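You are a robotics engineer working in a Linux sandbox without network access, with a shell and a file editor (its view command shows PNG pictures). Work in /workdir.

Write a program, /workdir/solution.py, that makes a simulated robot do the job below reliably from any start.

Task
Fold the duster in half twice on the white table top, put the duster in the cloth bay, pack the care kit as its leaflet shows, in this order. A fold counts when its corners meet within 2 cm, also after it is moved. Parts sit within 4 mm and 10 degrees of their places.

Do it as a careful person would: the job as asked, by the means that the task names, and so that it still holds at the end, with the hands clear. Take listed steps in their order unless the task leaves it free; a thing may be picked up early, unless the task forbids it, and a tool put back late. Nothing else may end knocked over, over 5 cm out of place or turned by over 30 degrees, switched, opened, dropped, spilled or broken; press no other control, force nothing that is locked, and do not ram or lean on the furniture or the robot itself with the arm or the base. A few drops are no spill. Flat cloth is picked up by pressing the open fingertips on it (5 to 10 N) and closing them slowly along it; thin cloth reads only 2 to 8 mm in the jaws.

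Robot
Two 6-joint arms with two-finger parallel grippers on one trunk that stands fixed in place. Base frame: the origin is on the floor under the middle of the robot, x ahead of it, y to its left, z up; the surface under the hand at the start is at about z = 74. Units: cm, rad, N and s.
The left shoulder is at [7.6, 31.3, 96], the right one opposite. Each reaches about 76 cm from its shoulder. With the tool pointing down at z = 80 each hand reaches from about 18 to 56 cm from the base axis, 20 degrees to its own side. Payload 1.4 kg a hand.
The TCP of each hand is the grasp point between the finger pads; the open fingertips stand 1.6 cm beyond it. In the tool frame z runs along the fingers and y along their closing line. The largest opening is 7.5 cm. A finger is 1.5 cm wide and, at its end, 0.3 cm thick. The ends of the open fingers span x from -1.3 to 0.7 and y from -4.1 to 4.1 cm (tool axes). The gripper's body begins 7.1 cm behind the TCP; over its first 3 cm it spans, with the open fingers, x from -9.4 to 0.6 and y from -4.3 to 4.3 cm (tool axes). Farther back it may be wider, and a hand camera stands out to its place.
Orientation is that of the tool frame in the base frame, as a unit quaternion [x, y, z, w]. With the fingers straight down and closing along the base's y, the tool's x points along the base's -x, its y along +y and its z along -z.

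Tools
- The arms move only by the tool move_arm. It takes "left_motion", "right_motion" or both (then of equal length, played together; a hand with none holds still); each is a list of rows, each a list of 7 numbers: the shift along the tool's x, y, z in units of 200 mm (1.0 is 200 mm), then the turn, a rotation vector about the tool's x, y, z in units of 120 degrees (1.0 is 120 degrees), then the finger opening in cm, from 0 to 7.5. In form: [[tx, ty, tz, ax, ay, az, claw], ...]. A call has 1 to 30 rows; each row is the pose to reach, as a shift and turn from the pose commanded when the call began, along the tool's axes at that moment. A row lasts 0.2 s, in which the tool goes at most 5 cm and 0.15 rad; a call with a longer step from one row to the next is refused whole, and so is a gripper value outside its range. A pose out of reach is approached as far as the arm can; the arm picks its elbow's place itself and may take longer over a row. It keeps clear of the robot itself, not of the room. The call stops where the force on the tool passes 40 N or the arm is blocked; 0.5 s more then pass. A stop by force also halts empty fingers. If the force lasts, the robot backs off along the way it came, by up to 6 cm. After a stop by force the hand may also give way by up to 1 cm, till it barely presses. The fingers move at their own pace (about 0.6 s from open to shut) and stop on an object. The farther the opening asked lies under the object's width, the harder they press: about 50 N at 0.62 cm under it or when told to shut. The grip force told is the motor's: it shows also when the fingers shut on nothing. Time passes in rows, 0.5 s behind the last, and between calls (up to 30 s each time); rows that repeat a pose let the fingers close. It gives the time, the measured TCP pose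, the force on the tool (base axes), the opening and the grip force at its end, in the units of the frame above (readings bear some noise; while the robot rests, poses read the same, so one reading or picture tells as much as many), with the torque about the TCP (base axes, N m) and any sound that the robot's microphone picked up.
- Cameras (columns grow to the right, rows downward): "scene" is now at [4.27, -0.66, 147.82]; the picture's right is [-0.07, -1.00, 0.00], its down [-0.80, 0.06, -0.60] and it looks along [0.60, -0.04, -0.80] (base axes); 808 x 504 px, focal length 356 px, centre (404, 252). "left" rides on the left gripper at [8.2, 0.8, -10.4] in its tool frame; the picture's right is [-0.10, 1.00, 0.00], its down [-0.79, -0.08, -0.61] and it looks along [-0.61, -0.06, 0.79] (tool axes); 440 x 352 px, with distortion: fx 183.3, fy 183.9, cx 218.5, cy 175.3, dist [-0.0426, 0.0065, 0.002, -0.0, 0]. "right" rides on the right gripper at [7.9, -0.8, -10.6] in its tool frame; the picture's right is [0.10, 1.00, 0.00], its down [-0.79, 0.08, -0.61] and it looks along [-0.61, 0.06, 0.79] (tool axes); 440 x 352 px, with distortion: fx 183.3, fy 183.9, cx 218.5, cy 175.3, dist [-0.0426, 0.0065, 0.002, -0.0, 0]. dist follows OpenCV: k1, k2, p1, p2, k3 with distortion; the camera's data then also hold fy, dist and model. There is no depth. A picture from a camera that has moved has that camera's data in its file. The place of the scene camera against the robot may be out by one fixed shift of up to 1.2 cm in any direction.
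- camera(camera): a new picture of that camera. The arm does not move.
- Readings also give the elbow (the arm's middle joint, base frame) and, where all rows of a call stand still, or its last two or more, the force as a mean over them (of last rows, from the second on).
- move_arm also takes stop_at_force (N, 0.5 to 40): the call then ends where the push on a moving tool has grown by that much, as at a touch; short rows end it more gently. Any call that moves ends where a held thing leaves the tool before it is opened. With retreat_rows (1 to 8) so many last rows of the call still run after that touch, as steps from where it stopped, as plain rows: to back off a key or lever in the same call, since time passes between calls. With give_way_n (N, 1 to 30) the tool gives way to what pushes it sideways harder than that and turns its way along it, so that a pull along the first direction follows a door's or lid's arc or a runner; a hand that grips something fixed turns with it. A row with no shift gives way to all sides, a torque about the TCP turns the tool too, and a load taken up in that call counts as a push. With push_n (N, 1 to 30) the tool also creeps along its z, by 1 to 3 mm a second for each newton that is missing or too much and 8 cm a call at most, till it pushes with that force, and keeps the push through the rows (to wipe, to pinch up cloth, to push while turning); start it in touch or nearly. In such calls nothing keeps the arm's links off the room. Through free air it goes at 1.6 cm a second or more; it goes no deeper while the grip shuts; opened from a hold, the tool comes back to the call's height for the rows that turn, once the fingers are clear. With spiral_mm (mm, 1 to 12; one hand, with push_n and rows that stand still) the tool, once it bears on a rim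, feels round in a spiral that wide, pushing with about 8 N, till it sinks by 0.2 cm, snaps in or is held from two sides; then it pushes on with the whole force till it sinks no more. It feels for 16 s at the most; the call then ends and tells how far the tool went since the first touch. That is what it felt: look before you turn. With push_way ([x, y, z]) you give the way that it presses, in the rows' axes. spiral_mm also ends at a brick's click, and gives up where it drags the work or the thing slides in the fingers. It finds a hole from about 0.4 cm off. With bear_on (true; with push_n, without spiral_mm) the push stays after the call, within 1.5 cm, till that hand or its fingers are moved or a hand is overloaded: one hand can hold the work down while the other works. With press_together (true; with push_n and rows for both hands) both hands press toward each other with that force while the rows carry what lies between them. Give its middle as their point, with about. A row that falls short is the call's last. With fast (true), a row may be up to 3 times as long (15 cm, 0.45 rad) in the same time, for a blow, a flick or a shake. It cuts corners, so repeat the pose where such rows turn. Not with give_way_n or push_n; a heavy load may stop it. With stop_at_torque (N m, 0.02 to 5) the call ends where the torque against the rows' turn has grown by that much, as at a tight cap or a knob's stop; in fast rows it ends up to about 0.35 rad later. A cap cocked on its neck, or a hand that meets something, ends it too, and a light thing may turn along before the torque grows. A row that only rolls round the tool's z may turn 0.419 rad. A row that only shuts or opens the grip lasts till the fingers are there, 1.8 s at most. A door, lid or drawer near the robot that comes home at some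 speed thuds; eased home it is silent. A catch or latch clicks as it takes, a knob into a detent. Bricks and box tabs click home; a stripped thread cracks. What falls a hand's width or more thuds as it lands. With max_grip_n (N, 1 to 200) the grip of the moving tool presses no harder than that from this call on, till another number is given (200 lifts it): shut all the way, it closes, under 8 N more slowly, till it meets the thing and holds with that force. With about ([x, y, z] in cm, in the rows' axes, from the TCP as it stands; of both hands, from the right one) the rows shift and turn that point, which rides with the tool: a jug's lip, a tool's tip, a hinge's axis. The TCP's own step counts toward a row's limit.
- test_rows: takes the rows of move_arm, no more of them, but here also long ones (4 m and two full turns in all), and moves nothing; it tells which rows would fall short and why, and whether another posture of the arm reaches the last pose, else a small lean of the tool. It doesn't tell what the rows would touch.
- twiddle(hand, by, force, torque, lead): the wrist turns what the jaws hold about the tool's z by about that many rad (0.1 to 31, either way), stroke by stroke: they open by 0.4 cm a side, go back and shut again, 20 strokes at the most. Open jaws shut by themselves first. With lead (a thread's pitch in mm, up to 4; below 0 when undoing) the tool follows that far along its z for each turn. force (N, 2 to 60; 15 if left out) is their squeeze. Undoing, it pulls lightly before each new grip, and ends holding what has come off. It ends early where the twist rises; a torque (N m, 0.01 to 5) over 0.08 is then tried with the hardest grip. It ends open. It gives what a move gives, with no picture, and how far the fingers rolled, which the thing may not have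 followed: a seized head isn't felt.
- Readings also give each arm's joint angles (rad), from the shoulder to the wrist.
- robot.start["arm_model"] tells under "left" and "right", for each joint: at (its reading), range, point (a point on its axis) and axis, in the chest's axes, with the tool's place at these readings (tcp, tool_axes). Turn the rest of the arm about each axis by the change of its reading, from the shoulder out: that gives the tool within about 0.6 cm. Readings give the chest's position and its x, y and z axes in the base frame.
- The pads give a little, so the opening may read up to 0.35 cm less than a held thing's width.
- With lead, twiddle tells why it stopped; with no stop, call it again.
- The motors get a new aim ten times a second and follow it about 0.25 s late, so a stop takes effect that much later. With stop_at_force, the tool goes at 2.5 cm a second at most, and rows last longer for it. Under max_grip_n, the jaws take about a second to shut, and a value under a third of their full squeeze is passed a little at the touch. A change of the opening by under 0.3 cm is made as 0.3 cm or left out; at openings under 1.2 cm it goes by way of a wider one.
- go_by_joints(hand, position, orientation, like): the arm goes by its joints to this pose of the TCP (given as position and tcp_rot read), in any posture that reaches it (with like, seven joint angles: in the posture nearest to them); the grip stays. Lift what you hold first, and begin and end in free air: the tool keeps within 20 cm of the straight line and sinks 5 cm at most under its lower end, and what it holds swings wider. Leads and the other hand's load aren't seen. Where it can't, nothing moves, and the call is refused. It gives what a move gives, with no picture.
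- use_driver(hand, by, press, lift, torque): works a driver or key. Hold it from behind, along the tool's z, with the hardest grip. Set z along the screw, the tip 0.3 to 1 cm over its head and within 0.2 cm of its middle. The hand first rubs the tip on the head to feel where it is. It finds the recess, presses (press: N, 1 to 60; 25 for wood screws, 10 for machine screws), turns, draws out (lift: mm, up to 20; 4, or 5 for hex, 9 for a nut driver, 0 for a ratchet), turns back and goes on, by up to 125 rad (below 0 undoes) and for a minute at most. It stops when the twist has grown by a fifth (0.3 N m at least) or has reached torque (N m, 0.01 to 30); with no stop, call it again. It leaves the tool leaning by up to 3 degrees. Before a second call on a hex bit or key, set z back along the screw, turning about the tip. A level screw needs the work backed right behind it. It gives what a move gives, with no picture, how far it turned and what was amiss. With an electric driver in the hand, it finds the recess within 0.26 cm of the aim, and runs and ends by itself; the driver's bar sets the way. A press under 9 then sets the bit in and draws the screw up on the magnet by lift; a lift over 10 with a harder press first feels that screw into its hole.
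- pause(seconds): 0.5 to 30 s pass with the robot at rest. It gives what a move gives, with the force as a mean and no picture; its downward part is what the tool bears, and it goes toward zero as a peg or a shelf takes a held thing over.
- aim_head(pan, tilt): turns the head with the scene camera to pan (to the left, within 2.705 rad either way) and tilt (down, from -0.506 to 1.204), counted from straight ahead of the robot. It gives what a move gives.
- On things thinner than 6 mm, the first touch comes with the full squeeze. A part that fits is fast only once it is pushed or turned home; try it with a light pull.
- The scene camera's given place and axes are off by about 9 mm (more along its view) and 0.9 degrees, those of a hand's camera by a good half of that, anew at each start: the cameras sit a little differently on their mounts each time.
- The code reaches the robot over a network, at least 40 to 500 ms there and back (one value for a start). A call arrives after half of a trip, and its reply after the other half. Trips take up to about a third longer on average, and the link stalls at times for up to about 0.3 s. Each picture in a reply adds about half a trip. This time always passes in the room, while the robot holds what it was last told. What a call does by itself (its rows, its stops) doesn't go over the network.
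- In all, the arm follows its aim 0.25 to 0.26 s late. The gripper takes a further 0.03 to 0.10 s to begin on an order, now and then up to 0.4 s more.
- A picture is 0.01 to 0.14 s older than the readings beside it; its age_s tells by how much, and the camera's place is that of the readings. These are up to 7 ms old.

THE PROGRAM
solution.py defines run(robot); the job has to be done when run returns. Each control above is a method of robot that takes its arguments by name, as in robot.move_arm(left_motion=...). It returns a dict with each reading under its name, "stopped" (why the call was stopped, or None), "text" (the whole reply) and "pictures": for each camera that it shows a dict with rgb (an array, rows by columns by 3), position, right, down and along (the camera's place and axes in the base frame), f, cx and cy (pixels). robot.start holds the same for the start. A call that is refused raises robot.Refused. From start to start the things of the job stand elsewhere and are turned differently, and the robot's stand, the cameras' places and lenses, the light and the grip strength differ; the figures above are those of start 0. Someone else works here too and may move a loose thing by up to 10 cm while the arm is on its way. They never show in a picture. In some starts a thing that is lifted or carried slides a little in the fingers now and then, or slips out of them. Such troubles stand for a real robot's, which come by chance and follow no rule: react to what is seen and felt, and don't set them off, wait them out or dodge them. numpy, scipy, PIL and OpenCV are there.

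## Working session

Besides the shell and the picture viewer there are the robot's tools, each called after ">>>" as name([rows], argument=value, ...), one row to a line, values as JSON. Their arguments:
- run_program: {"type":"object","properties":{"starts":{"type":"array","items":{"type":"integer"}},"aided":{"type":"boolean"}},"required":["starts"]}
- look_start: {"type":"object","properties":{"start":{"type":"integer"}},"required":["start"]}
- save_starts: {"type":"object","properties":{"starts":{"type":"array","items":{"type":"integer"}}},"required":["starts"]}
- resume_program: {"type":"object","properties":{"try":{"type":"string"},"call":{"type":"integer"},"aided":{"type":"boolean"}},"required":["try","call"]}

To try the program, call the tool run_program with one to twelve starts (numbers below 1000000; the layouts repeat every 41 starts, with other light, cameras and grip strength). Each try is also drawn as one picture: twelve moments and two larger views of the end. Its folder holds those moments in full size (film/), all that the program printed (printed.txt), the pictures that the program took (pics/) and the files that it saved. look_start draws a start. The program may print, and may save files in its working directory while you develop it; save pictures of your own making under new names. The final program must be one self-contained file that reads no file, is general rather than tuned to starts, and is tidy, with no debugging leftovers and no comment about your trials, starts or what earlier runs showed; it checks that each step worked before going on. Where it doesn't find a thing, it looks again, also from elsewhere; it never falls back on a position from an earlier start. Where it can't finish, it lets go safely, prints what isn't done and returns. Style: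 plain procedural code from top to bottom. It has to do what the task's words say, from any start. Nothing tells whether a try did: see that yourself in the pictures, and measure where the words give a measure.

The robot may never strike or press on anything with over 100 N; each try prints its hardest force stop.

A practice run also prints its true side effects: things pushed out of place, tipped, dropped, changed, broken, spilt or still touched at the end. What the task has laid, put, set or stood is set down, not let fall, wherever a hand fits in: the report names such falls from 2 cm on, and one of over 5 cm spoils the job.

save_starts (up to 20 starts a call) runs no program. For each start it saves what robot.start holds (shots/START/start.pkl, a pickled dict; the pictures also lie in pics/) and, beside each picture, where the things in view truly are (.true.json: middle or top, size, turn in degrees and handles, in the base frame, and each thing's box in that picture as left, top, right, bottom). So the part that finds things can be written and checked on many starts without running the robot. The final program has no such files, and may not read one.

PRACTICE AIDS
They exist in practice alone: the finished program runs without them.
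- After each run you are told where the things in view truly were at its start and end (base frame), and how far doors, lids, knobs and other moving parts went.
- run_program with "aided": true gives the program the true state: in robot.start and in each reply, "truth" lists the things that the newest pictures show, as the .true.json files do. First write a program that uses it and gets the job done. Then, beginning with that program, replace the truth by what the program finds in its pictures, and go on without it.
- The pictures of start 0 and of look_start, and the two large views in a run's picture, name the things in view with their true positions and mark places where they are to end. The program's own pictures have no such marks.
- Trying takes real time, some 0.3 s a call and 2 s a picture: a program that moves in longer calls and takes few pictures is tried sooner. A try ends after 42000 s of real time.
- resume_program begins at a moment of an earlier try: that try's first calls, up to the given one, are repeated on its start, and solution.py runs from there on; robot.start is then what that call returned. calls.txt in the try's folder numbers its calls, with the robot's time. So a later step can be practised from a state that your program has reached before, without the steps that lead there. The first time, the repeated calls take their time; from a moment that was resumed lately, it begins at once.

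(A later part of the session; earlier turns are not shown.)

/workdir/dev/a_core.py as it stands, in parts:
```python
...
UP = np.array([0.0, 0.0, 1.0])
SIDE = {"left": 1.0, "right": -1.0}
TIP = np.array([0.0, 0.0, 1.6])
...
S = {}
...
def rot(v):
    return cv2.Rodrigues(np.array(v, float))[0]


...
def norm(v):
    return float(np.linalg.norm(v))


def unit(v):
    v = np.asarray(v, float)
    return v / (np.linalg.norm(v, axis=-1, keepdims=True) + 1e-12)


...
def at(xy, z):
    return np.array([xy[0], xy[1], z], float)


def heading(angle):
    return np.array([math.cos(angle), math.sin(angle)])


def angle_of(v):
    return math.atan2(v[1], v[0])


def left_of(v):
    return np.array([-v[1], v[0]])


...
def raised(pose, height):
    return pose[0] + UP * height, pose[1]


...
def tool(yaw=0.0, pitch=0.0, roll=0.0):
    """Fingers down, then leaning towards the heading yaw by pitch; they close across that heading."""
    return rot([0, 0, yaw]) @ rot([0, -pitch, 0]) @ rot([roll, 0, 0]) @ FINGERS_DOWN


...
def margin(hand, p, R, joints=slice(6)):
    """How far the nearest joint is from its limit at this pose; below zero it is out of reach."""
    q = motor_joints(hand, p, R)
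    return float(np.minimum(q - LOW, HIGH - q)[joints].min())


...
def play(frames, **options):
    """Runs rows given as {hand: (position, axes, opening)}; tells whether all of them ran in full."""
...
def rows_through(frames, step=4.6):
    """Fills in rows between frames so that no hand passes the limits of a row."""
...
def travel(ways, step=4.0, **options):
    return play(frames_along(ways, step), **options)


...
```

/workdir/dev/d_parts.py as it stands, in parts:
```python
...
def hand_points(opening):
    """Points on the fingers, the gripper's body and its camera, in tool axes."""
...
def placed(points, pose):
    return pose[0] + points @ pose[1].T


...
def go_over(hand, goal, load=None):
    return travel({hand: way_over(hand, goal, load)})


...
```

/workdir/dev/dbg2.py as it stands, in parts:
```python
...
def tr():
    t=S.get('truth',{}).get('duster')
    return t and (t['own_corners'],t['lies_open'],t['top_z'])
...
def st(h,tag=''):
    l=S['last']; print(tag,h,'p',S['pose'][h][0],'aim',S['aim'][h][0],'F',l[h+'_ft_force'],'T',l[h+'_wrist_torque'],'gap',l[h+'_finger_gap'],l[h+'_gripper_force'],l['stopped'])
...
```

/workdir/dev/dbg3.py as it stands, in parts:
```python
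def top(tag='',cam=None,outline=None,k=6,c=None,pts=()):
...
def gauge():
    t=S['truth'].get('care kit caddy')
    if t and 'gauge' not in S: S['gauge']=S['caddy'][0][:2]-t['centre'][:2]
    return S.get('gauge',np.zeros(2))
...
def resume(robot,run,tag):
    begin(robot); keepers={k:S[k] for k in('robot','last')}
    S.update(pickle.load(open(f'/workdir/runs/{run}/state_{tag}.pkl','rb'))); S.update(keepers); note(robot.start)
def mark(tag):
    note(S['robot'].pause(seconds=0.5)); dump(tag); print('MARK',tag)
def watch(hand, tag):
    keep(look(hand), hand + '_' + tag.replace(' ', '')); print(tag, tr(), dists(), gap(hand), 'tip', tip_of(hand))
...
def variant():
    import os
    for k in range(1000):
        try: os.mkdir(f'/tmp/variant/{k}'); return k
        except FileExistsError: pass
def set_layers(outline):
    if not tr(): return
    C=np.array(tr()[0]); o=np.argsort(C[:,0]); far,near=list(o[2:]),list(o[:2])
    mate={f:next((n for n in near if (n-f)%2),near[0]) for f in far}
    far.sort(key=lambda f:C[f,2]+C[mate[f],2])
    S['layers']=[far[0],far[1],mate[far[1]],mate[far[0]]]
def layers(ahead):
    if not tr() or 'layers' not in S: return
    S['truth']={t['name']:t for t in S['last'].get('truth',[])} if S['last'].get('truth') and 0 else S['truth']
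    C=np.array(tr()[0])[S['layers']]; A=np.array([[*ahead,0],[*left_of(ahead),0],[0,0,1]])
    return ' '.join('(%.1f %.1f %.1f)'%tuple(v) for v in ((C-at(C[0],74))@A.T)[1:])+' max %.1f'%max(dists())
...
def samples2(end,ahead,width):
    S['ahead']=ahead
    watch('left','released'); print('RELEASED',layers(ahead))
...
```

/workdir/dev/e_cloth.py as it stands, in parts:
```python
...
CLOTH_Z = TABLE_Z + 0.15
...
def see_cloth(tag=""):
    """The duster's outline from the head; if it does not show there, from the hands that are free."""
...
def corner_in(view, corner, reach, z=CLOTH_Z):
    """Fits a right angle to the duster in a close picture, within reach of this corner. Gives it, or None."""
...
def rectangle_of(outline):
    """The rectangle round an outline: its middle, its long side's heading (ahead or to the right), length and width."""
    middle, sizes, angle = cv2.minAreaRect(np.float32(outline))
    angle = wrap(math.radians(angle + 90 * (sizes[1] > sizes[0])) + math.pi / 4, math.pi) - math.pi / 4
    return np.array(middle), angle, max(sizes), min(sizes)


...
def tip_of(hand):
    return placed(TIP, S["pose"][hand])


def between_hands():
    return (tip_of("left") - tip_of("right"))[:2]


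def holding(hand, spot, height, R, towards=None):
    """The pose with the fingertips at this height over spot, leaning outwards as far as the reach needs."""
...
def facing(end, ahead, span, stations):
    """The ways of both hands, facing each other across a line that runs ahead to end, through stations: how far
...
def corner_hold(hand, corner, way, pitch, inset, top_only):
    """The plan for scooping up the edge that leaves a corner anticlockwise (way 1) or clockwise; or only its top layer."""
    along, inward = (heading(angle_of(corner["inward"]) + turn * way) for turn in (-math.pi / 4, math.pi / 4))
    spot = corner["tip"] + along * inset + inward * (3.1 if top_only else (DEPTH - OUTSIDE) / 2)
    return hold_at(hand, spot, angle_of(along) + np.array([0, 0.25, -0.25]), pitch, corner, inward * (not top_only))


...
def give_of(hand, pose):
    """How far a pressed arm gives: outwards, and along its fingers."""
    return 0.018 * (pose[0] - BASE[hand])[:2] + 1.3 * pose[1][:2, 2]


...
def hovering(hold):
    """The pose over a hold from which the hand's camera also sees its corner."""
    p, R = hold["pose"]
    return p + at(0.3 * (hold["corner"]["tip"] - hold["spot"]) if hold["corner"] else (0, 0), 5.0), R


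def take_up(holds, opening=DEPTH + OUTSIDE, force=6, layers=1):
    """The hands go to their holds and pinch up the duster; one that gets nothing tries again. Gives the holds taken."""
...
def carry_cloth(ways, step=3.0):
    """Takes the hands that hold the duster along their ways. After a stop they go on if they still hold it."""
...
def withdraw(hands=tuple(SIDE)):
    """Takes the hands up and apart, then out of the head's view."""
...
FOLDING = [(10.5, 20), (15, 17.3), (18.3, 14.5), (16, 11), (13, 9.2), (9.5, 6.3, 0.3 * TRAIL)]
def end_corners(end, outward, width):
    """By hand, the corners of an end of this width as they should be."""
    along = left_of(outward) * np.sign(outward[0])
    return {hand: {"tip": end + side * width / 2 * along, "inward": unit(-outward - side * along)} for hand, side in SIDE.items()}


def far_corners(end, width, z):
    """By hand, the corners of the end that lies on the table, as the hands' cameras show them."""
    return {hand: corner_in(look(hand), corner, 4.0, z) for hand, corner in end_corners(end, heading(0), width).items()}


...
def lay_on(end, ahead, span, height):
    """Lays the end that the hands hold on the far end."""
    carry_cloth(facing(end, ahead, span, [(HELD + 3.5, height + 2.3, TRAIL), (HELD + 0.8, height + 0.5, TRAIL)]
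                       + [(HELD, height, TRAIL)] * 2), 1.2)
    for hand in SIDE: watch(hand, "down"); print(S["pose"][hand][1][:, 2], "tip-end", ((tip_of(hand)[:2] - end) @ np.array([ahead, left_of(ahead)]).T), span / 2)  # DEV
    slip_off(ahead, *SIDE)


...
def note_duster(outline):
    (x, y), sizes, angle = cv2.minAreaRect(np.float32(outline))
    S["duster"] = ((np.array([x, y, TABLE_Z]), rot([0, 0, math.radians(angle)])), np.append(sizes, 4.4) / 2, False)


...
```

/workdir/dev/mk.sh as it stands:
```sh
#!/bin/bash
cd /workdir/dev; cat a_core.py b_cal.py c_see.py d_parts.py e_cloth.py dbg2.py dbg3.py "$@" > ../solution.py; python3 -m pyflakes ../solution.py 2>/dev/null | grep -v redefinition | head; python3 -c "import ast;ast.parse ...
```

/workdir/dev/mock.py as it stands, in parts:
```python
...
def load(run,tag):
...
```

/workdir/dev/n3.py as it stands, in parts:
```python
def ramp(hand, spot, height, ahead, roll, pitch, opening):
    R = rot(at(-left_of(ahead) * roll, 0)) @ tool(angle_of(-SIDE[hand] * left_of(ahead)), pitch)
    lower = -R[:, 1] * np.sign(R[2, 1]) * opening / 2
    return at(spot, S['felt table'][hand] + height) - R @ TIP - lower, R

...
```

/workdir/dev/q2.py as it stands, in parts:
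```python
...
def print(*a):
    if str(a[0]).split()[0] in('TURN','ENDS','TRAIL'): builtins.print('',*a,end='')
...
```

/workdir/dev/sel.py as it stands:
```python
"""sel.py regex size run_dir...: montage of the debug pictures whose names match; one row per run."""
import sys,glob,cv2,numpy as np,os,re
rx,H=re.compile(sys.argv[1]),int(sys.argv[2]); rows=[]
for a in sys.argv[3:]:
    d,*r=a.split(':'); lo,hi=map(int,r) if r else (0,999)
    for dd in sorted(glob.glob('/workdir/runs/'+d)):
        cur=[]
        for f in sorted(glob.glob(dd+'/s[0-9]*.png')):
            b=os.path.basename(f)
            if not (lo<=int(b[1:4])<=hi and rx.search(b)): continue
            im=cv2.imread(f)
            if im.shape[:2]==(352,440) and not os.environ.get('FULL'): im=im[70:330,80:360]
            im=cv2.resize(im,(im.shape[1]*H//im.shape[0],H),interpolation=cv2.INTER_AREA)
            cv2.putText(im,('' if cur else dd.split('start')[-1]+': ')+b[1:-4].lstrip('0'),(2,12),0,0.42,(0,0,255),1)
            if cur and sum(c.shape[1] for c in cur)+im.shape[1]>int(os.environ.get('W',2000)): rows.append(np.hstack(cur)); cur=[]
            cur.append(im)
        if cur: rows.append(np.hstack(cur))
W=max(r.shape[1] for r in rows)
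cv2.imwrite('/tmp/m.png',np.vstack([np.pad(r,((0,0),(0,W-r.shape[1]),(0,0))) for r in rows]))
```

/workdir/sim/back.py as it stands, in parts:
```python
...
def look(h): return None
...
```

View /tmp/m.png

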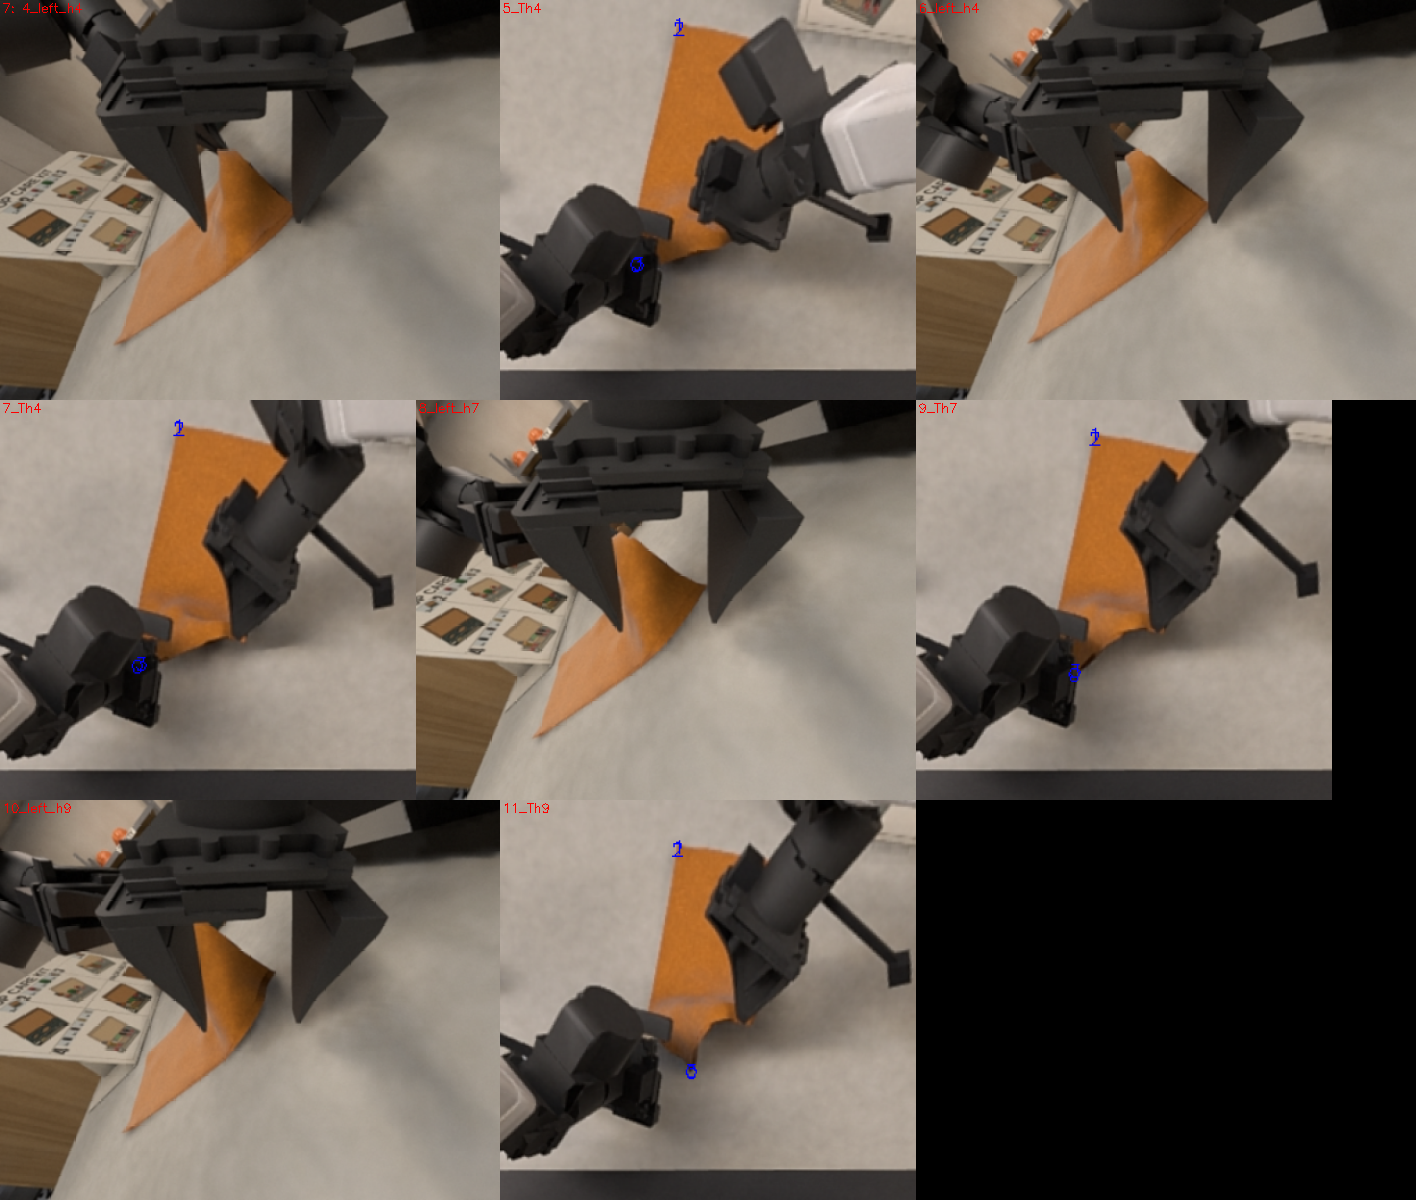

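```bash
cd /workdir/dev; cat mock.py | head -60; sed -n 1,60p c_see.py | grep -n "def finger_points" ; grep -n -A14 "def finger_points" c_see.py; grep -n -A25 "^def studied" c_see.py
```

```text
"""Ideal arms without cloth, to run code paths offline. usage: from mock import *; M=load(run,tag)"""
import os,pickle,glob,importlib.util,numpy as np,math,sys
from scipy.spatial.transform import Rotation
def load(run,tag):
    os.makedirs('/tmp/mock',exist_ok=True); os.chdir('/tmp/mock')
    spec=importlib.util.spec_from_file_location('sol','/workdir/solution.py'); M=importlib.util.module_from_spec(spec); spec.loader.exec_module(M)
    import builtins; M.print=builtins.print
    S=M.S; S.update(pickle.load(open(f'/workdir/runs/{run}/state_{tag}.pkl','rb')))
    class Robot:
        class Refused(Exception): pass
        def __init__(s): s.pose=dict(S['sent']); s.gap={h:7.5 for h in M.SIDE}; s.t=0; s.low=9
        def reply(s,text=''):
            r={'time':s.t,'stopped':None,'text':text}
            for h,(p,R) in s.pose.items():
                r.update({h+'_position':p,h+'_tcp_rot':Rotation.from_matrix(R).as_quat(),h+'_finger_gap':max(s.gap[h],0.2),h+'_ft_force':[0,0,7.],h+'_wrist_torque':[0,0,0.],h+'_gripper_force':0})
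            return r
        def move_arm(s,**k):
            for h in M.SIDE:
                rows=k.get(h+'_motion')
                if not rows: continue
                assert len(rows)<=30
                p0=s.pose[h]; last=p0
                for i,r in enumerate(rows):
                    p=M.chain(p0,(np.array(r[:3])*20,M.rot(np.array(r[3:6])*math.radians(120))))
                    assert M.norm(p[0]-last[0])<=5 and M.norm(M.rotvec(last[1].T@p[1]))<=0.15,(h,i,M.norm(p[0]-last[0]),M.norm(M.rotvec(last[1].T@p[1])))
                    q=M.joints_for(h,*p); m=np.minimum(q-M.LOW,M.HIGH-q)
                    if m.min()<0: print('LIMIT',h,p[0].round(1),m.round(2),[f.name for f in __import__('traceback').extract_stack()][-6:-2])
                    last=p
                s.pose[h]=last; s.gap[h]=rows[-1][6]; n=len(rows)
            s.t+=0.2*n+0.8
            return s.reply()
        def test_rows(s,**k): return s.reply()
        def pause(s,seconds): return s.reply()
    S['robot']=Robot(); M.note(S['robot'].reply())
    V={h:pickle.load(open(glob.glob(f'/workdir/runs/081_start19/v*_one{h}.pkl')[0],'rb'))['view'] for h in M.SIDE}
    def picture(name):
        if name=='scene': return dict(V['left'],name='scene')
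        return dict(V[name],pose=M.chain(S['pose'][name],S['fix'][name]['mount']),tool=S['pose'][name],gap=M.gap(name))
    M.picture=picture
    M.corner_in=lambda view,corner,reach,z=0:dict(corner,blunt=False)
    return M
def outline_of(M,middle,angle,length,width):
    c=np.array([[1,1],[-1,1],[-1,-1],[1,-1],[1,1]])*[length/2,width/2]@M.rot([0,0,angle])[:2,:2].T+middle
    return np.vstack([np.linspace(a,b,round(M.norm(b-a)/0.25),endpoint=False) for a,b in zip(c,c[1:])])
109:def finger_points(opening, side):
110-    return np.array([[x, side * (opening / 2 + y), z] for z, back, thick in FINGER
111-                     for x in np.linspace(0.7, back, 4) for y in (0, thick)])
112-
113-
114-# ---------------------------------------------------------------- seeing things
115-
116-def studied(cam):
117-    """Adds to a picture what the searches need: what the robot itself hides, its colours and its edges."""
118-    rgb = cam["rgb"]
119-    pixels = np.dstack(np.meshgrid(np.arange(1.5, rgb.shape[1], 4), np.arange(1.5, rgb.shape[0], 4)))
120-    on_plate = np.zeros(pixels.shape[:2], bool)
121-    for level in PLATE[2] + np.array([0.2, -4.0, -8.0]):
122-        x, y, _ = np.moveaxis(on_plane(cam, pixels, level), -1, 0)
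123-        on_plate |= (x < PLATE[0] + 1.2) & (np.abs(y) < PLATE[1]) & (cam["pose"][0][2] > level)
116:def studied(cam):
117-    """Adds to a picture what the searches need: what the robot itself hides, its colours and its edges."""
118-    rgb = cam["rgb"]
119-    pixels = np.dstack(np.meshgrid(np.arange(1.5, rgb.shape[1], 4), np.arange(1.5, rgb.shape[0], 4)))
120-    on_plate = np.zeros(pixels.shape[:2], bool)
121-    for level in PLATE[2] + np.array([0.2, -4.0, -8.0]):
122-        x, y, _ = np.moveaxis(on_plane(cam, pixels, level), -1, 0)
123-        on_plate |= (x < PLATE[0] + 1.2) & (np.abs(y) < PLATE[1]) & (cam["pose"][0][2] > level)
124-    hidden = cv2.resize(np.uint8(on_plate), rgb.shape[1::-1])
125-    if cam["name"] in SIDE:
126-        mounted = dict(cam, pose=S["fix"][cam["name"]]["mount"])
127-        below = int(project(mounted, [0.7, 0, -5.5])[1])
128-        hidden[below:] |= S["own gripper"][cam["name"]][below:]
129-        for side in (1, -1):
130-            cv2.fillPoly(hidden, [cv2.convexHull(np.int32(project(mounted, finger_points(cam["gap"], side)) + 0.5))], 1)
131-        hidden = cv2.dilate(hidden, np.ones((7, 7), np.uint8))
132-    table = np.stack(np.meshgrid(np.arange(20.0, 75, 1.5), np.arange(-65.0, 45, 1.5), TABLE_Z), -1).reshape(-1, 3)
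133-    seen = sample(rgb * (1 - hidden[..., None]), project(cam, table), 0).astype(float)
134-    seen = seen[(seen.min(1) > 0.68 * seen.max(1)) & (seen.min(1) > 0.6 * np.percentile(seen.min(1), 99))]
135-    logs = np.log((rgb + 6.0) / ((np.median(seen, 0) if len(seen) > 8 else np.full(3, 165.0)) + 6)).astype(np.float32)
136-    root = np.sqrt(rgb.astype(np.float32) + 4)
137-    soft = cv2.GaussianBlur(root, (0, 0), 0.9)
138-    across, down = cv2.Sobel(soft, -1, 1, 0, scale=1 / 8), cv2.Sobel(soft, -1, 0, 1, scale=1 / 8)
139-    return dict(cam, free=1 - hidden, root=root, likeness={},
140-                tones=np.dstack([logs[..., 0] - logs[..., 1], logs[..., 1] - logs[..., 2], logs.mean(2)]),
141-                slopes=np.dstack([(across ** 2).sum(2), (across * down).sum(2), (down ** 2).sum(2)]))
```

```bash
cd /workdir/dev; grep -n -B2 -A3 "^FINGER\b\|^FINGER =" c_see.py; cat > t11.py <<'EOF'
from mock import *
M=load('093_start7','moved'); S=M.S
from scipy.spatial import cKDTree
ahead=M.heading(-0.22); L=M.left_of(ahead); K=np.array([36.,-4.6])
for rp,trail,ryaw in ((0.5,0.6,0),(0.8,0.6,0),(0.8,0.3,0),(0.8,0,0),(1.0,0.3,0),(0.6,0.9,0)):
  R=M.rot(M.at(L*trail,0))@M.tool(M.angle_of(L),rp); pr=M.holding('right',K,5,R,ahead)
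  A=M.placed(M.hand_points(0.3),pr)
  for roll,pitch in ((0.8,0),(0.8,0.3),(0.8,0.5),(1.0,0),(1.0,0.3)):
    row=[]
    for dy in (3,4,5,6,8):
      for op in (3,5):
        pl=M.ramp('left',K+dy*L+1.0*ahead,0.3,ahead,roll,pitch,op)
        row.append('%.1f'%cKDTree(A).query(M.placed(M.hand_points(op),pl))[0].min())
    print(rp,trail,'m%.2f low %.1f'%(M.margin('right',*pr),A[:,2].min()-74),'|',roll,pitch,row)
EOF
./mk.sh n3.py; python3 t11.py
```

```text
12-
13-# Along a finger: z, the x of its back and its thickness, in tool axes.
14:FINGER = [(1.6, -0.9, 0.25), (0.0, -2.0, 0.45), (-1.0, -2.6, 0.65), (-2.0, -3.3, 1.1), (-3.0, -4.0, 1.55),
15-          (-4.0, -4.7, 1.95), (-5.0, -5.5, 2.3), (-6.0, -6.3, 2.7), (-7.0, -7.0, 3.0)]
16-
17-
0.5 0.6 m0.65 low 4.5 | 0.8 0 ['0.3', '0.2', '0.2', '0.3', '0.2', '0.1', '0.6', '0.6', '1.7', '1.1']
0.5 0.6 m0.65 low 4.5 | 0.8 0.3 ['0.2', '0.2', '0.9', '0.7', '1.7', '1.2', '2.6', '2.1', '3.9', '3.5']
0.5 0.6 m0.65 low 4.5 | 0.8 0.5 ['1.1', '0.8', '2.0', '1.7', '2.9', '2.6', '3.8', '3.6', '5.8', '5.2']
0.5 0.6 m0.65 low 4.5 | 1.0 0 ['0.3', '0.2', '0.2', '0.4', '0.9', '0.7', '1.5', '1.2', '3.0', '2.6']
0.5 0.6 m0.65 low 4.5 | 1.0 0.3 ['0.6', '0.4', '1.3', '1.0', '2.2', '2.0', '3.2', '2.9', '5.0', '4.7']
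0.8 0.6 m0.57 low 4.2 | 0.8 0 ['0.3', '0.2', '0.3', '0.1', '0.5', '0.5', '1.2', '0.9', '2.4', '2.2']
0.8 0.6 m0.57 low 4.2 | 0.8 0.3 ['0.5', '0.6', '1.3', '1.4', '2.2', '2.3', '3.1', '3.3', '5.0', '5.2']
0.8 0.6 m0.57 low 4.2 | 0.8 0.5 ['1.3', '1.6', '2.2', '2.6', '3.2', '3.6', '4.2', '4.5', '6.2', '6.4']
0.8 0.6 m0.57 low 4.2 | 1.0 0 ['0.2', '0.4', '0.1', '0.5', '0.9', '1.1', '1.6', '1.8', '3.3', '3.3']
0.8 0.6 m0.57 low 4.2 | 1.0 0.3 ['0.7', '0.8', '1.4', '1.6', '2.4', '2.5', '3.3', '3.4', '5.2', '5.3']
0.8 0.3 m0.76 low 4.4 | 0.8 0 ['0.2', '0.3', '0.3', '0.1', '0.2', '0.0', '0.6', '0.6', '1.8', '1.6']
0.8 0.3 m0.76 low 4.4 | 0.8 0.3 ['0.4', '0.4', '1.1', '0.9', '2.0', '1.8', '2.9', '2.8', '4.8', '4.4']
0.8 0.3 m0.76 low 4.4 | 0.8 0.5 ['1.2', '1.5', '2.2', '2.5', '3.2', '3.5', '4.2', '4.5', '6.2', '6.4']
0.8 0.3 m0.76 low 4.4 | 1.0 0 ['0.2', '0.4', '0.2', '0.4', '0.9', '0.5', '1.6', '1.2', '2.5', '2.2']
0.8 0.3 m0.76 low 4.4 | 1.0 0.3 ['0.5', '0.7', '1.3', '1.7', '2.3', '2.5', '3.3', '3.4', '5.2', '5.2']
0.8 0 m0.70 low 4.5 | 0.8 0 ['0.1', '0.2', '0.4', '0.3', '0.2', '0.2', '0.5', '0.5', '1.0', '0.4']
0.8 0 m0.70 low 4.5 | 0.8 0.3 ['0.4', '0.2', '0.8', '0.9', '1.6', '1.1', '2.2', '1.7', '3.6', '3.3']
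0.8 0 m0.70 low 4.5 | 0.8 0.5 ['1.2', '1.5', '2.2', '2.1', '3.2', '2.9', '4.2', '3.8', '5.9', '5.7']
0.8 0 m0.70 low 4.5 | 1.0 0 ['0.2', '0.4', '0.1', '0.3', '0.5', '0.4', '0.5', '0.6', '1.8', '1.6']
0.8 0 m0.70 low 4.5 | 1.0 0.3 ['0.5', '0.4', '1.2', '0.8', '2.0', '1.8', '2.9', '2.8', '4.8', '4.6']
1.0 0.3 m0.62 low 1.9 | 0.8 0 ['0.3', '0.4', '0.2', '0.4', '0.5', '0.5', '1.2', '0.8', '2.5', '1.9']
1.0 0.3 m0.62 low 1.9 | 0.8 0.3 ['0.6', '0.8', '1.3', '1.7', '2.2', '2.6', '3.2', '3.6', '5.1', '5.2']
1.0 0.3 m0.62 low 1.9 | 0.8 0.5 ['1.4', '2.0', '2.4', '2.8', '3.4', '3.7', '4.4', '4.6', '6.3', '6.5']
1.0 0.3 m0.62 low 1.9 | 1.0 0 ['0.2', '0.1', '0.3', '0.5', '0.9', '1.1', '1.7', '1.8', '3.3', '3.3']
1.0 0.3 m0.62 low 1.9 | 1.0 0.3 ['0.6', '1.0', '1.5', '1.7', '2.5', '2.6', '3.4', '3.5', '5.3', '5.4']
0.6 0.9 m0.34 low 3.8 | 0.8 0 ['0.3', '0.2', '0.2', '0.2', '0.5', '0.4', '1.3', '1.3', '2.8', '2.7']
0.6 0.9 m0.34 low 3.8 | 0.8 0.3 ['0.4', '0.3', '1.2', '1.2', '2.2', '2.2', '3.0', '3.1', '4.9', '5.0']
0.6 0.9 m0.34 low 3.8 | 0.8 0.5 ['1.2', '1.2', '2.1', '2.1', '3.1', '3.1', '4.1', '4.1', '6.1', '6.1']
0.6 0.9 m0.34 low 3.8 | 1.0 0 ['0.3', '0.4', '0.1', '0.4', '1.0', '1.0', '1.6', '1.8', '3.3', '3.3']
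0.6 0.9 m0.34 low 3.8 | 1.0 0.3 ['0.6', '0.7', '1.4', '1.6', '2.3', '2.5', '3.3', '3.4', '5.2', '5.2']
```

```bash
cd /workdir/dev; cat > n4.py <<'EOF'

def ramp(hand, spot, height, ahead, roll, pitch, opening, wide=None):
    R = rot(at(-left_of(ahead) * roll, 0)) @ tool(angle_of(-SIDE[hand] * left_of(ahead)), pitch)
    lower = -R[:, 1] * np.sign(R[2, 1]) * opening / 2
    return at(spot, S['felt table'][hand] + height) - R @ TIP - lower, R, opening

def true_O():
    C = np.array(tr()[0]); o = np.argsort(C[:, 0])[:2]
    return C[o, :2].mean(0) + gauge()

def run(robot):
    resume(robot, '093_start7', 'moved')
    v = variant(); print('variant', v)
    H, ROLL, IN, OPN = [(5.5, 0.8, 2.6, 4.0), (4.5, 0.9, 2.6, 4.0), (6.5, 0.8, 3.2, 4.0)][v % 3]
    outline = see_cloth('loop'); note_duster(outline); set_layers(outline)
    middle, angle, length, width = rectangle_of(outline)
    corners = end_corners(middle - heading(angle) * length / 2, -heading(angle), width)
    S['share'] = 0
    hold = corner_hold('right', corners['right'], -1, 0.45, 1.6, False)
    take_up({'right': hold}, layers=2)
    ahead = heading(angle); L = left_of(ahead)
    here = tip_of('right')[:2] + 3 * ahead + 1.0 * L
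    R = rot(at(L * 0.5, 0)) @ tool(angle_of(L), 0.7)
    travel({'right': [holding('right', here, H, R, ahead)]}, 1.5)
    S['grip']['left'] = OPN
    go_over('left', ramp('left', here + 9 * L - 5 * ahead, 3, ahead, ROLL, 0.4, OPN)[:2])
    watch('left', 'tent'); top('tent')
    O, K = true_O(), tip_of('right')[:2]
    e = unit(O - K); n = -left_of(e); print('O', O, 'K', K, 'e', e, norm(O - K))
    def go(points, step=1.0):
        ok = play(rows_through([{'left': ramp('left', O - a * e + b * n, z, ahead, ROLL, 0.4, o)} for a, b, z, o in points], step))
        st('left', 'ok %s' % ok)
    A = norm(O - K) - 5.5
    go([(A, -2.5, 1.0, OPN), (A, -2.0, 0.5, OPN)], 2)
    watch('left', 'before')
    go([(A, IN, 0.4, OPN)])
    watch('left', 'under')
    go([(2.0, IN, 0.5, OPN)], 0.7)
    watch('left', 'slid'); top('slid')
    go([(2.0, IN, 0.5, o) for o in (3, 2.2, 1.4, 0.7, 0, 0, 0)])
    watch('left', 'shut')
    span = norm(between_hands()); mid = (tip_of('left') + tip_of('right'))[:2] / 2
    print('span', span, between_hands())
    span = 11.3
    carry_cloth(facing(mid, ahead, span, [(-3.5, 8)]), 1.5)
    watch('left', 'up'); watch('right', 'up'); mark('up')
    end = np.array([max(43.0, S["table"][0] - 18), S["zone"][1]])
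    carry_cloth(facing(mid, ahead, span, [(-3, 13)]), 2.0)
    carry_cloth(facing(end, heading(0), span, [(7, 21)] + FOLDING), 1.5)
    far = far_corners(end, width, CLOTH_Z + 0.2)
    print("far", far, layers(heading(0)))
    ahead = -left_of(unit(far["left"]["tip"] - far["right"]["tip"]))
    end = far["left"]["tip"] - left_of(ahead) * (span / 2 + 2.0) + 0.4 * ahead
    lay_on(end, ahead, span, 1.3)
    samples2(end, ahead, width)
    withdraw(); top('end'); print('END', layers(ahead))
EOF
./mk.sh n4.py; rm -rf /tmp/variant; mkdir -p /tmp/variant
```

```text
(no output)
```

>>> resume_program(try="093_start7", call=499, aided=true)

```text
start 7: the program ran to its end; ended at 595 s after 38 calls; force stops 0; side effects: none; picture: runs/094_start7/film.png
truly, at the start (base frame, cm): duster middle [38.2, -7.2, 76.0], its own corners [[35.4, -12.6, 74.1], [43.7, -16.1, 74.1], [33.9, -11.5, 77.5], [33.6, 4.1, 74.1]], 21% lying open; white table top top [46.0, -7.0, 74.0], turned -90.0 degrees; cloth bay top [39.5, -39.5, 74.4], turned -90.0 degrees; worktop oil bottle middle [22.2, 23.3, 79.6], turned 63.0 degrees; green beeswax tin middle [23.9, 35.4, 76.3], turned 66.0 degrees; touch up pot middle [40.4, 30.3, 76.9], turned -177.0 degrees; cork block middle [49.1, 24.3, 77.7], turned 154.0 degrees; brown filler stick middle [41.5, 24.4, 77.0], turned 149.0 degrees; white filler stick middle [53.2, 8.3, 77.0], turned -5.0 degrees; black filler stick middle [36.1, 15.5, 77.0], turned 90.0 degrees; yellow filler stick middle [22.9, 12.4, 77.0], turned -117.0 degrees; care kit caddy middle [33.1, -39.5, 75.7], turned -90.0 degrees; care kit leaflet middle [66.0, -35.8, 87.3], turned -98.0 degrees
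truly, at the end (base frame, cm): duster middle [41.4, -1.7, 74.6], its own corners [[35.9, 0.0, 76.8], [50.7, 0.3, 74.6], [50.2, 0.6, 74.6], [51.2, 1.2, 75.7]], 27% lying open; white table top top [46.0, -7.0, 74.0], turned -90.0 degrees; cloth bay top [42.8, -47.4, 74.4], turned -93.0 degrees; worktop oil bottle middle [35.8, 39.2, 79.6], turned 126.0 degrees; green beeswax tin middle [23.9, 35.4, 76.3], turned 66.0 degrees; touch up pot middle [40.4, 30.3, 76.9], turned -177.0 degrees; cork block middle [51.1, 28.6, 75.3], turned 156.0 degrees; brown filler stick middle [41.5, 24.4, 77.0], turned 149.0 degrees; white filler stick middle [45.7, 37.2, 77.0], turned -79.0 degrees; black filler stick middle [27.8, 45.4, 77.0], turned 126.0 degrees; yellow filler stick middle [31.9, 27.1, 77.0], turned -95.0 degrees; care kit caddy middle [36.4, -47.1, 75.7], turned -93.0 degrees; folded shorts middle [31.0, 73.8, 76.4], turned -89.0 degrees; folded shorts middle [30.4, 72.9, 74.8], turned -91.0 degrees
```

```bash
cd /workdir/dev; grep -v bear ../runs/094_start7/log.txt | cut -c1-230; FULL=1 W=1900 python3 sel.py 'left_[tbusdr]|right_up|T[tse]' 370 '094*'
```

```text
 536.8 variant 0
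 536.8 top 1 loop ([[35.8, 7.8, 74.4], [63.7, 1.7, 74.8], [63.2, 1.7, 74.7], [36.0, 7.8, 74.5]], 0.5, 74.8) area 412 [28.6, 0.5, 27.9, 0.2, 28.1, 28.4]
 543.4 corner right 0.81 [32.58 -6.36] [-0.2  0.2] 0.00 (0, array([ 3.3, 14. ])) 
 551.3    shut [(0.26, 60.5)]
 552.5    pinch right [34.09 -4.9 ] down [ 0.24 -0.13  0.09] got [0.98 0.07 0.09] gap 0.26 59.8 (0, array([ 2.7, 14.3]))
 561.9 tent ([[32.6, 2.8, 74.2], [60.8, 1.0, 74.8], [60.3, 1.0, 74.7], [33.1, 2.3, 74.5]], 0.43, 81.7) [28.3, 0.5, 27.2, 0.8, 27.8, 27.7] 3.99 tip [35.03  4.21 77.15]
 561.9 top 4 tent ([[32.6, 2.8, 74.2], [60.8, 1.0, 74.8], [60.3, 1.0, 74.7], [33.1, 2.3, 74.5]], 0.43, 81.7) area False [28.3, 0.5, 27.2, 0.8, 27.8, 27.7]
 561.9 O [32.73  2.61] K [36.31 -5.87] e [-0.39  0.92] 9.210304141949358
 563.8 ok True left p [34.18 -0.91 76.79] aim [32.79 -1.05 76.85] F [-0.9, 2.1, 5.7] T [0.02, 0.04, -0.04] gap 3.99 0.0 None
 563.8 before ([[33.7, -1.4, 74.0], [60.7, 1.1, 74.8], [60.2, 1.2, 74.7], [34.2, -1.4, 74.1]], 0.41, 81.8) [27.1, 0.5, 26.1, 0.5, 26.6, 26.6] 3.99 tip [35.16 -1.74 75.84]
 565.6 ok True left p [38.13  0.42 76.85] aim [37.03  0.74 76.75] F [-2.0, 0.3, 3.6] T [-0.01, 0.04, 0.03] gap 3.99 0.1 None
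 565.6 under ([[37.4, -0.3, 74.0], [60.7, 1.1, 74.8], [60.2, 1.1, 74.7], [37.6, -0.2, 74.2]], 0.38, 81.7) [23.4, 0.5, 22.6, 0.3, 22.9, 23.1] 3.99 tip [39.09 -0.43 75.9 ]
 567.0 ok True left p [37.84  1.91 76.89] aim [36.36  2.32 76.85] F [-0.4, -2.1, 0.0] T [0.02, 0.02, 0.03] gap 3.99 0.0 None
 567.0 slid ([[37.0, 1.5, 74.0], [60.7, 1.1, 74.8], [60.2, 1.1, 74.7], [37.3, 1.4, 74.2]], 0.39, 81.8) [23.7, 0.5, 22.9, 0.4, 23.2, 23.4] 3.99 tip [38.81  1.06 75.94]
 567.0 top 8 slid ([[37.0, 1.5, 74.0], [60.7, 1.1, 74.8], [60.2, 1.1, 74.7], [37.3, 1.4, 74.2]], 0.39, 81.8) area False [23.7, 0.5, 22.9, 0.4, 23.2, 23.4]
 569.3 ok True left p [36.58  2.75 75.38] aim [35.    2.62 75.41] F [0.2, 0.0, 2.8] T [0.04, -0.02, -0.04] gap 0.17 59.8 None
 569.3 shut ([[35.3, 2.3, 74.0], [60.7, 1.1, 74.8], [60.2, 1.1, 74.7], [36.4, 2.7, 74.1]], 0.41, 81.7) [25.4, 0.5, 23.9, 1.2, 24.9, 24.4] 0.17 tip [37.55  1.91 74.42]
 569.3 span 7.839861468868592 [1.21 7.75]
 571.5 up ([[35.5, -1.9, 74.1], [60.7, 1.1, 74.8], [60.2, 1.1, 74.7], [40.0, 3.2, 80.0]], 0.38, 83.7) [25.4, 0.5, 21.0, 9.0, 24.9, 21.4] 0.13 tip [42.08  3.14 80.76]
 571.5 up ([[35.5, -1.9, 74.1], [60.7, 1.1, 74.8], [60.2, 1.1, 74.7], [40.1, 3.2, 80.0]], 0.38, 83.7) [25.4, 0.5, 20.9, 9.1, 24.9, 21.3] 0.26 tip [39.3  -7.81 82.19]
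 573.0 MARK up
 580.2 corner left 0.80 [43.    4.34] [ 0.  -0.3] 0.12 (1, array([-0.2, -0.7])) 
 580.2 corner right 0.80 [ 43.   -10.34] [ 0.7 -0.8] 0.06 (1, array([-0.9, 14.5])) 
 580.2 far {'left': {'tip': array([43.  ,  4.04]), 'inward': array([-0.62, -0.79]), 'blunt': np.False_}, 'right': {'tip': array([ 43.7 , -11.14]), 'inward': array([-0.75,  0.66]), 'blunt': np.False_}} (0.4 0.0 0.8) (-15.4 -11.0 1.
 584.0 down ([[32.8, -4.0, 76.8], [46.3, 2.5, 74.6], [45.8, 2.5, 74.5], [39.0, 2.1, 75.4]], 0.25, 78.4) [15.1, 0.5, 6.9, 8.8, 14.7, 7.4] 0.13 tip [40.95  2.51 75.02]
 584.0 [-0.46 -0.58 -0.67] tip-end [-2.52  6.23] 5.65
 584.0 down ([[32.9, -4.0, 76.8], [46.3, 2.5, 74.6], [45.8, 2.5, 74.5], [39.1, 2.1, 75.4]], 0.25, 78.4) [15.1, 0.5, 6.8, 8.8, 14.6, 7.3] 0.26 tip [41.65 -8.84 75.75]
 584.0 [-0.51  0.57 -0.65] tip-end [-2.34 -5.15] 5.65
 587.5 released ([[35.9, 0.1, 76.8], [50.7, 0.3, 74.7], [50.2, 0.6, 74.6], [47.1, 1.6, 78.5]], 0.26, 78.5) [14.9, 0.6, 5.1, 11.4, 14.5, 5.4] 2.05 tip [45.56  2.76 77.56]
 587.5 RELEASED (0.5 -0.3 0.7) (-14.3 0.2 2.8) (-3.1 1.1 4.5) max 14.9
 594.9 top 17 end ([[35.9, 0.0, 76.8], [50.7, 0.3, 74.6], [50.2, 0.6, 74.6], [51.2, 1.2, 75.7]], 0.27, 78.0) area False [15.0, 0.6, 1.6, 15.4, 14.5, 1.5]
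 594.9 END (0.5 -0.3 0.6) (-14.3 0.1 2.8) (1.0 0.6 1.7) max 15.4
```

View /tmp/m.png

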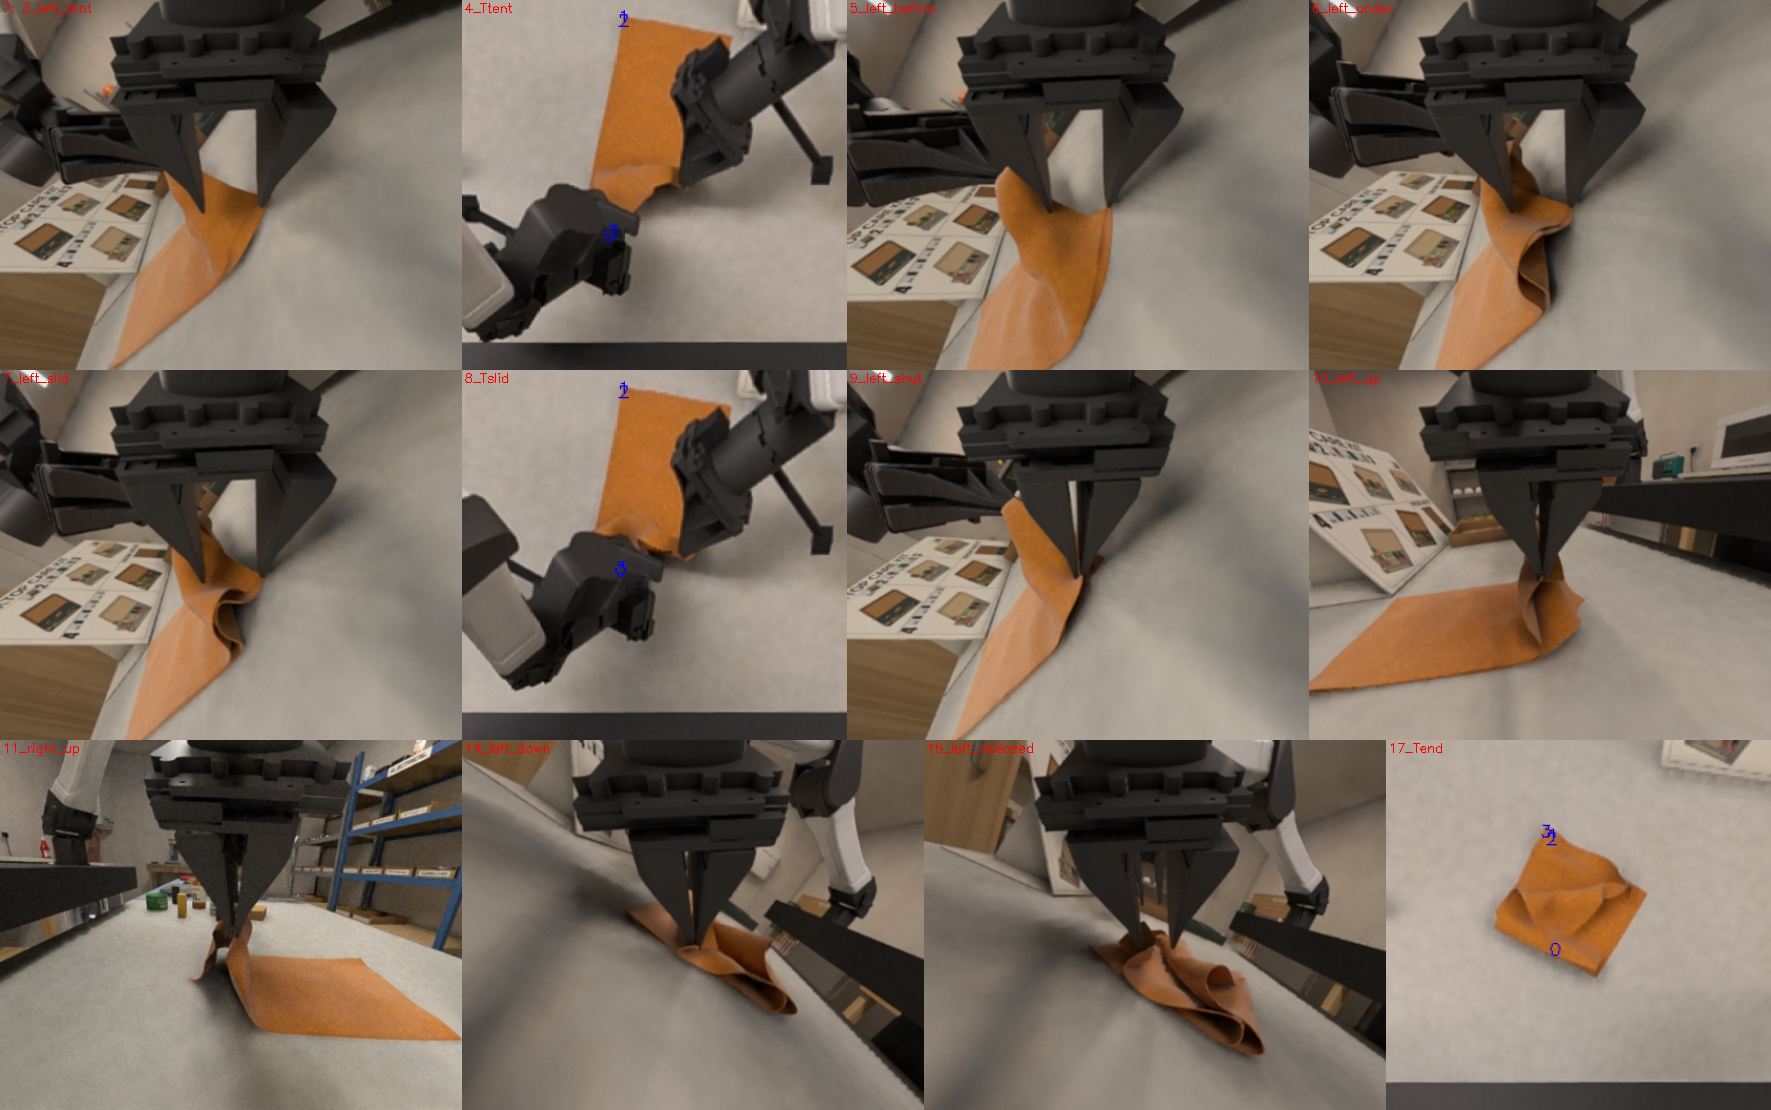

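```bash
cd /workdir/dev; cat > n5.py <<'EOF'

def run(robot):
    resume(robot, '093_start7', 'moved')
    v = variant(); print('variant', v)
    PHI, AHEAD, DEEP, INS = [(0.6, 1.0, 4.0, 2.2), (0.75, 2.5, 3.2, 2.2), (0.5, 0.0, 4.0, 2.6)][v % 3]
    outline = see_cloth('loop'); note_duster(outline); set_layers(outline)
    middle, angle, length, width = rectangle_of(outline)
    corners = end_corners(middle - heading(angle) * length / 2, -heading(angle), width)
    S['share'] = 0
    hold = corner_hold('right', corners['right'], -1, 0.45, 1.6, False)
    take_up({'right': hold}, layers=2)
    ahead = heading(angle); L = left_of(ahead)
    here = tip_of('right')[:2] + 1.5 * ahead
    R = tool(angle_of(L), 0.7)
    travel({'right': [holding('right', here, 2.0, R, ahead)]}, 1.5)
    opening = DEEP + 1.5
    S['grip']['left'] = opening
    hold = corner_hold('left', corners['left'], 1, 0.3, INS, False)
    go_over('left', hovering(hold))
    view = look('left'); seen = corner_in(view, corners['left'], 3.0, CLOTH_Z + 0.1); top('tent')
    C = np.array(tr()[0]); O = C[np.argsort(C[:, 0])[:2], :2].mean(0) + gauge(); print('O', O, seen)
    if seen is None:
        seen = dict(corners['left'], tip=O)
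    along, inward = (heading(angle_of(seen['inward']) + t) for t in (-math.pi / 4, math.pi / 4))
    pin = seen['tip'] + along * INS + inward * DEEP
    Rl = rot(at(left_of(inward) * 0.05, 0)) @ tool(angle_of(along), 0.3)
    inner = Rl[:, 1] * np.sign(Rl[:2, 1] @ inward) / 2
    print('inner', inner)
    pose = (at(pin, S['felt table']['left'] + 0.4) - Rl @ TIP - inner * opening, Rl)
    play(rows_through([{'left': (*raised(pose, up), opening)} for up in (3, 1.2, 0.6, 0.6)], 2.0))
    behind = np.clip(S['aim']['left'][0] - S['pose']['left'][0], -0.8, 0.8)
    play([{'left': (pose[0] + behind * [1, 1, 0] - at(give_of('left', pose), 0) * k / 6 + UP * (0.4 - 0.25 * k), Rl, opening)} for k in range(7)])
    st('left', 'pinned'); print('off', S['pose']['left'][0] - pose[0]); watch('left', 'pinned')
    spot = pin + along * 10.3 * math.cos(PHI) + (AHEAD - 1.0) * inward
    travel({'right': [holding('right', spot, 10.3 * math.sin(PHI), tool(angle_of(-along), 0.75), inward)]}, 1.0)
    watch('left', 'raised'); watch('right', 'raised'); st('left', 'still')
    p, Rl = S['aim']['left']
    for part in (np.linspace(opening - 0.4, 2.6, 7), [2.2, 1.8, 1.4, 1.0, 0.6, 0, 0, 0]):
        play([{'left': (p + inner * (opening - o), Rl, float(o))} for o in part])
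        watch('left', 'closing'); st('left', 'closing')
    span = 14.5 - 1.6 - INS + 0.3
    mid = (tip_of('left') + tip_of('right'))[:2] / 2
    carry_cloth(facing(mid, ahead, span, [(-2.5, 7)]), 1.5)
    watch('left', 'up'); watch('right', 'up'); mark('up')
    end = np.array([max(43.0, S["table"][0] - 18), S["zone"][1]])
    carry_cloth(facing(mid, ahead, span, [(-3, 13)]), 2.0)
    carry_cloth(facing(end, heading(0), span, [(7, 21)] + FOLDING), 1.5)
    far = far_corners(end, width, CLOTH_Z + 0.2)
    print("far", layers(heading(0)))
    ahead = -left_of(unit(far["left"]["tip"] - far["right"]["tip"]))
    end = far["left"]["tip"] - left_of(ahead) * (span / 2 + INS) + 0.4 * ahead
    lay_on(end, ahead, span, 1.3)
    samples2(end, ahead, width)
    withdraw(); top('end'); print('END', layers(ahead))
EOF
./mk.sh n5.py; rm -rf /tmp/variant; mkdir -p /tmp/variant
```

```text
(no output)
```

>>> resume_program(try="093_start7", call=499, aided=true)

```text
start 7: the program ran to its end; ended at 602 s after 41 calls; force stops 0; side effects: none; picture: runs/095_start7/film.png
truly, at the start (base frame, cm): duster middle [38.2, -7.2, 76.0], its own corners [[35.4, -12.6, 74.1], [43.7, -16.1, 74.1], [33.9, -11.5, 77.5], [33.6, 4.1, 74.1]], 21% lying open; white table top top [46.0, -7.0, 74.0], turned -90.0 degrees; cloth bay top [39.5, -39.5, 74.4], turned -90.0 degrees; worktop oil bottle middle [22.2, 23.3, 79.6], turned 63.0 degrees; green beeswax tin middle [23.9, 35.4, 76.3], turned 66.0 degrees; touch up pot middle [40.4, 30.3, 76.9], turned -177.0 degrees; cork block middle [49.1, 24.3, 77.7], turned 154.0 degrees; brown filler stick middle [41.5, 24.4, 77.0], turned 149.0 degrees; white filler stick middle [53.2, 8.3, 77.0], turned -5.0 degrees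; black filler stick middle [36.1, 15.5, 77.0], turned 90.0 degrees; yellow filler stick middle [22.9, 12.4, 77.0], turned -117.0 degrees; care kit caddy middle [33.1, -39.5, 75.7], turned -90.0 degrees; care kit leaflet middle [66.0, -35.8, 87.3], turned -98.0 degrees
truly, at the end (base frame, cm): duster middle [40.2, -2.0, 74.5], its own corners [[46.0, 2.6, 76.2], [49.3, 1.0, 74.6], [48.9, 1.2, 74.6], [48.6, 2.2, 74.9]], 27% lying open; white table top top [46.0, -7.0, 74.0], turned -90.0 degrees; cloth bay top [42.8, -47.4, 74.4], turned -93.0 degrees; worktop oil bottle middle [35.8, 39.2, 79.6], turned 126.0 degrees; green beeswax tin middle [23.9, 35.4, 76.3], turned 66.0 degrees; touch up pot middle [40.4, 30.3, 76.9], turned -177.0 degrees; cork block middle [51.1, 28.6, 75.3], turned 156.0 degrees; brown filler stick middle [41.5, 24.4, 77.0], turned 149.0 degrees; white filler stick middle [45.7, 37.2, 77.0], turned -79.0 degrees; black filler stick middle [27.8, 45.4, 77.0], turned 126.0 degrees; yellow filler stick middle [31.9, 27.1, 77.0], turned -95.0 degrees; care kit caddy middle [36.4, -47.1, 75.7], turned -93.0 degrees; folded shorts middle [31.0, 73.8, 76.4], turned -89.0 degrees; folded shorts middle [30.4, 72.9, 74.8], turned -91.0 degrees
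```

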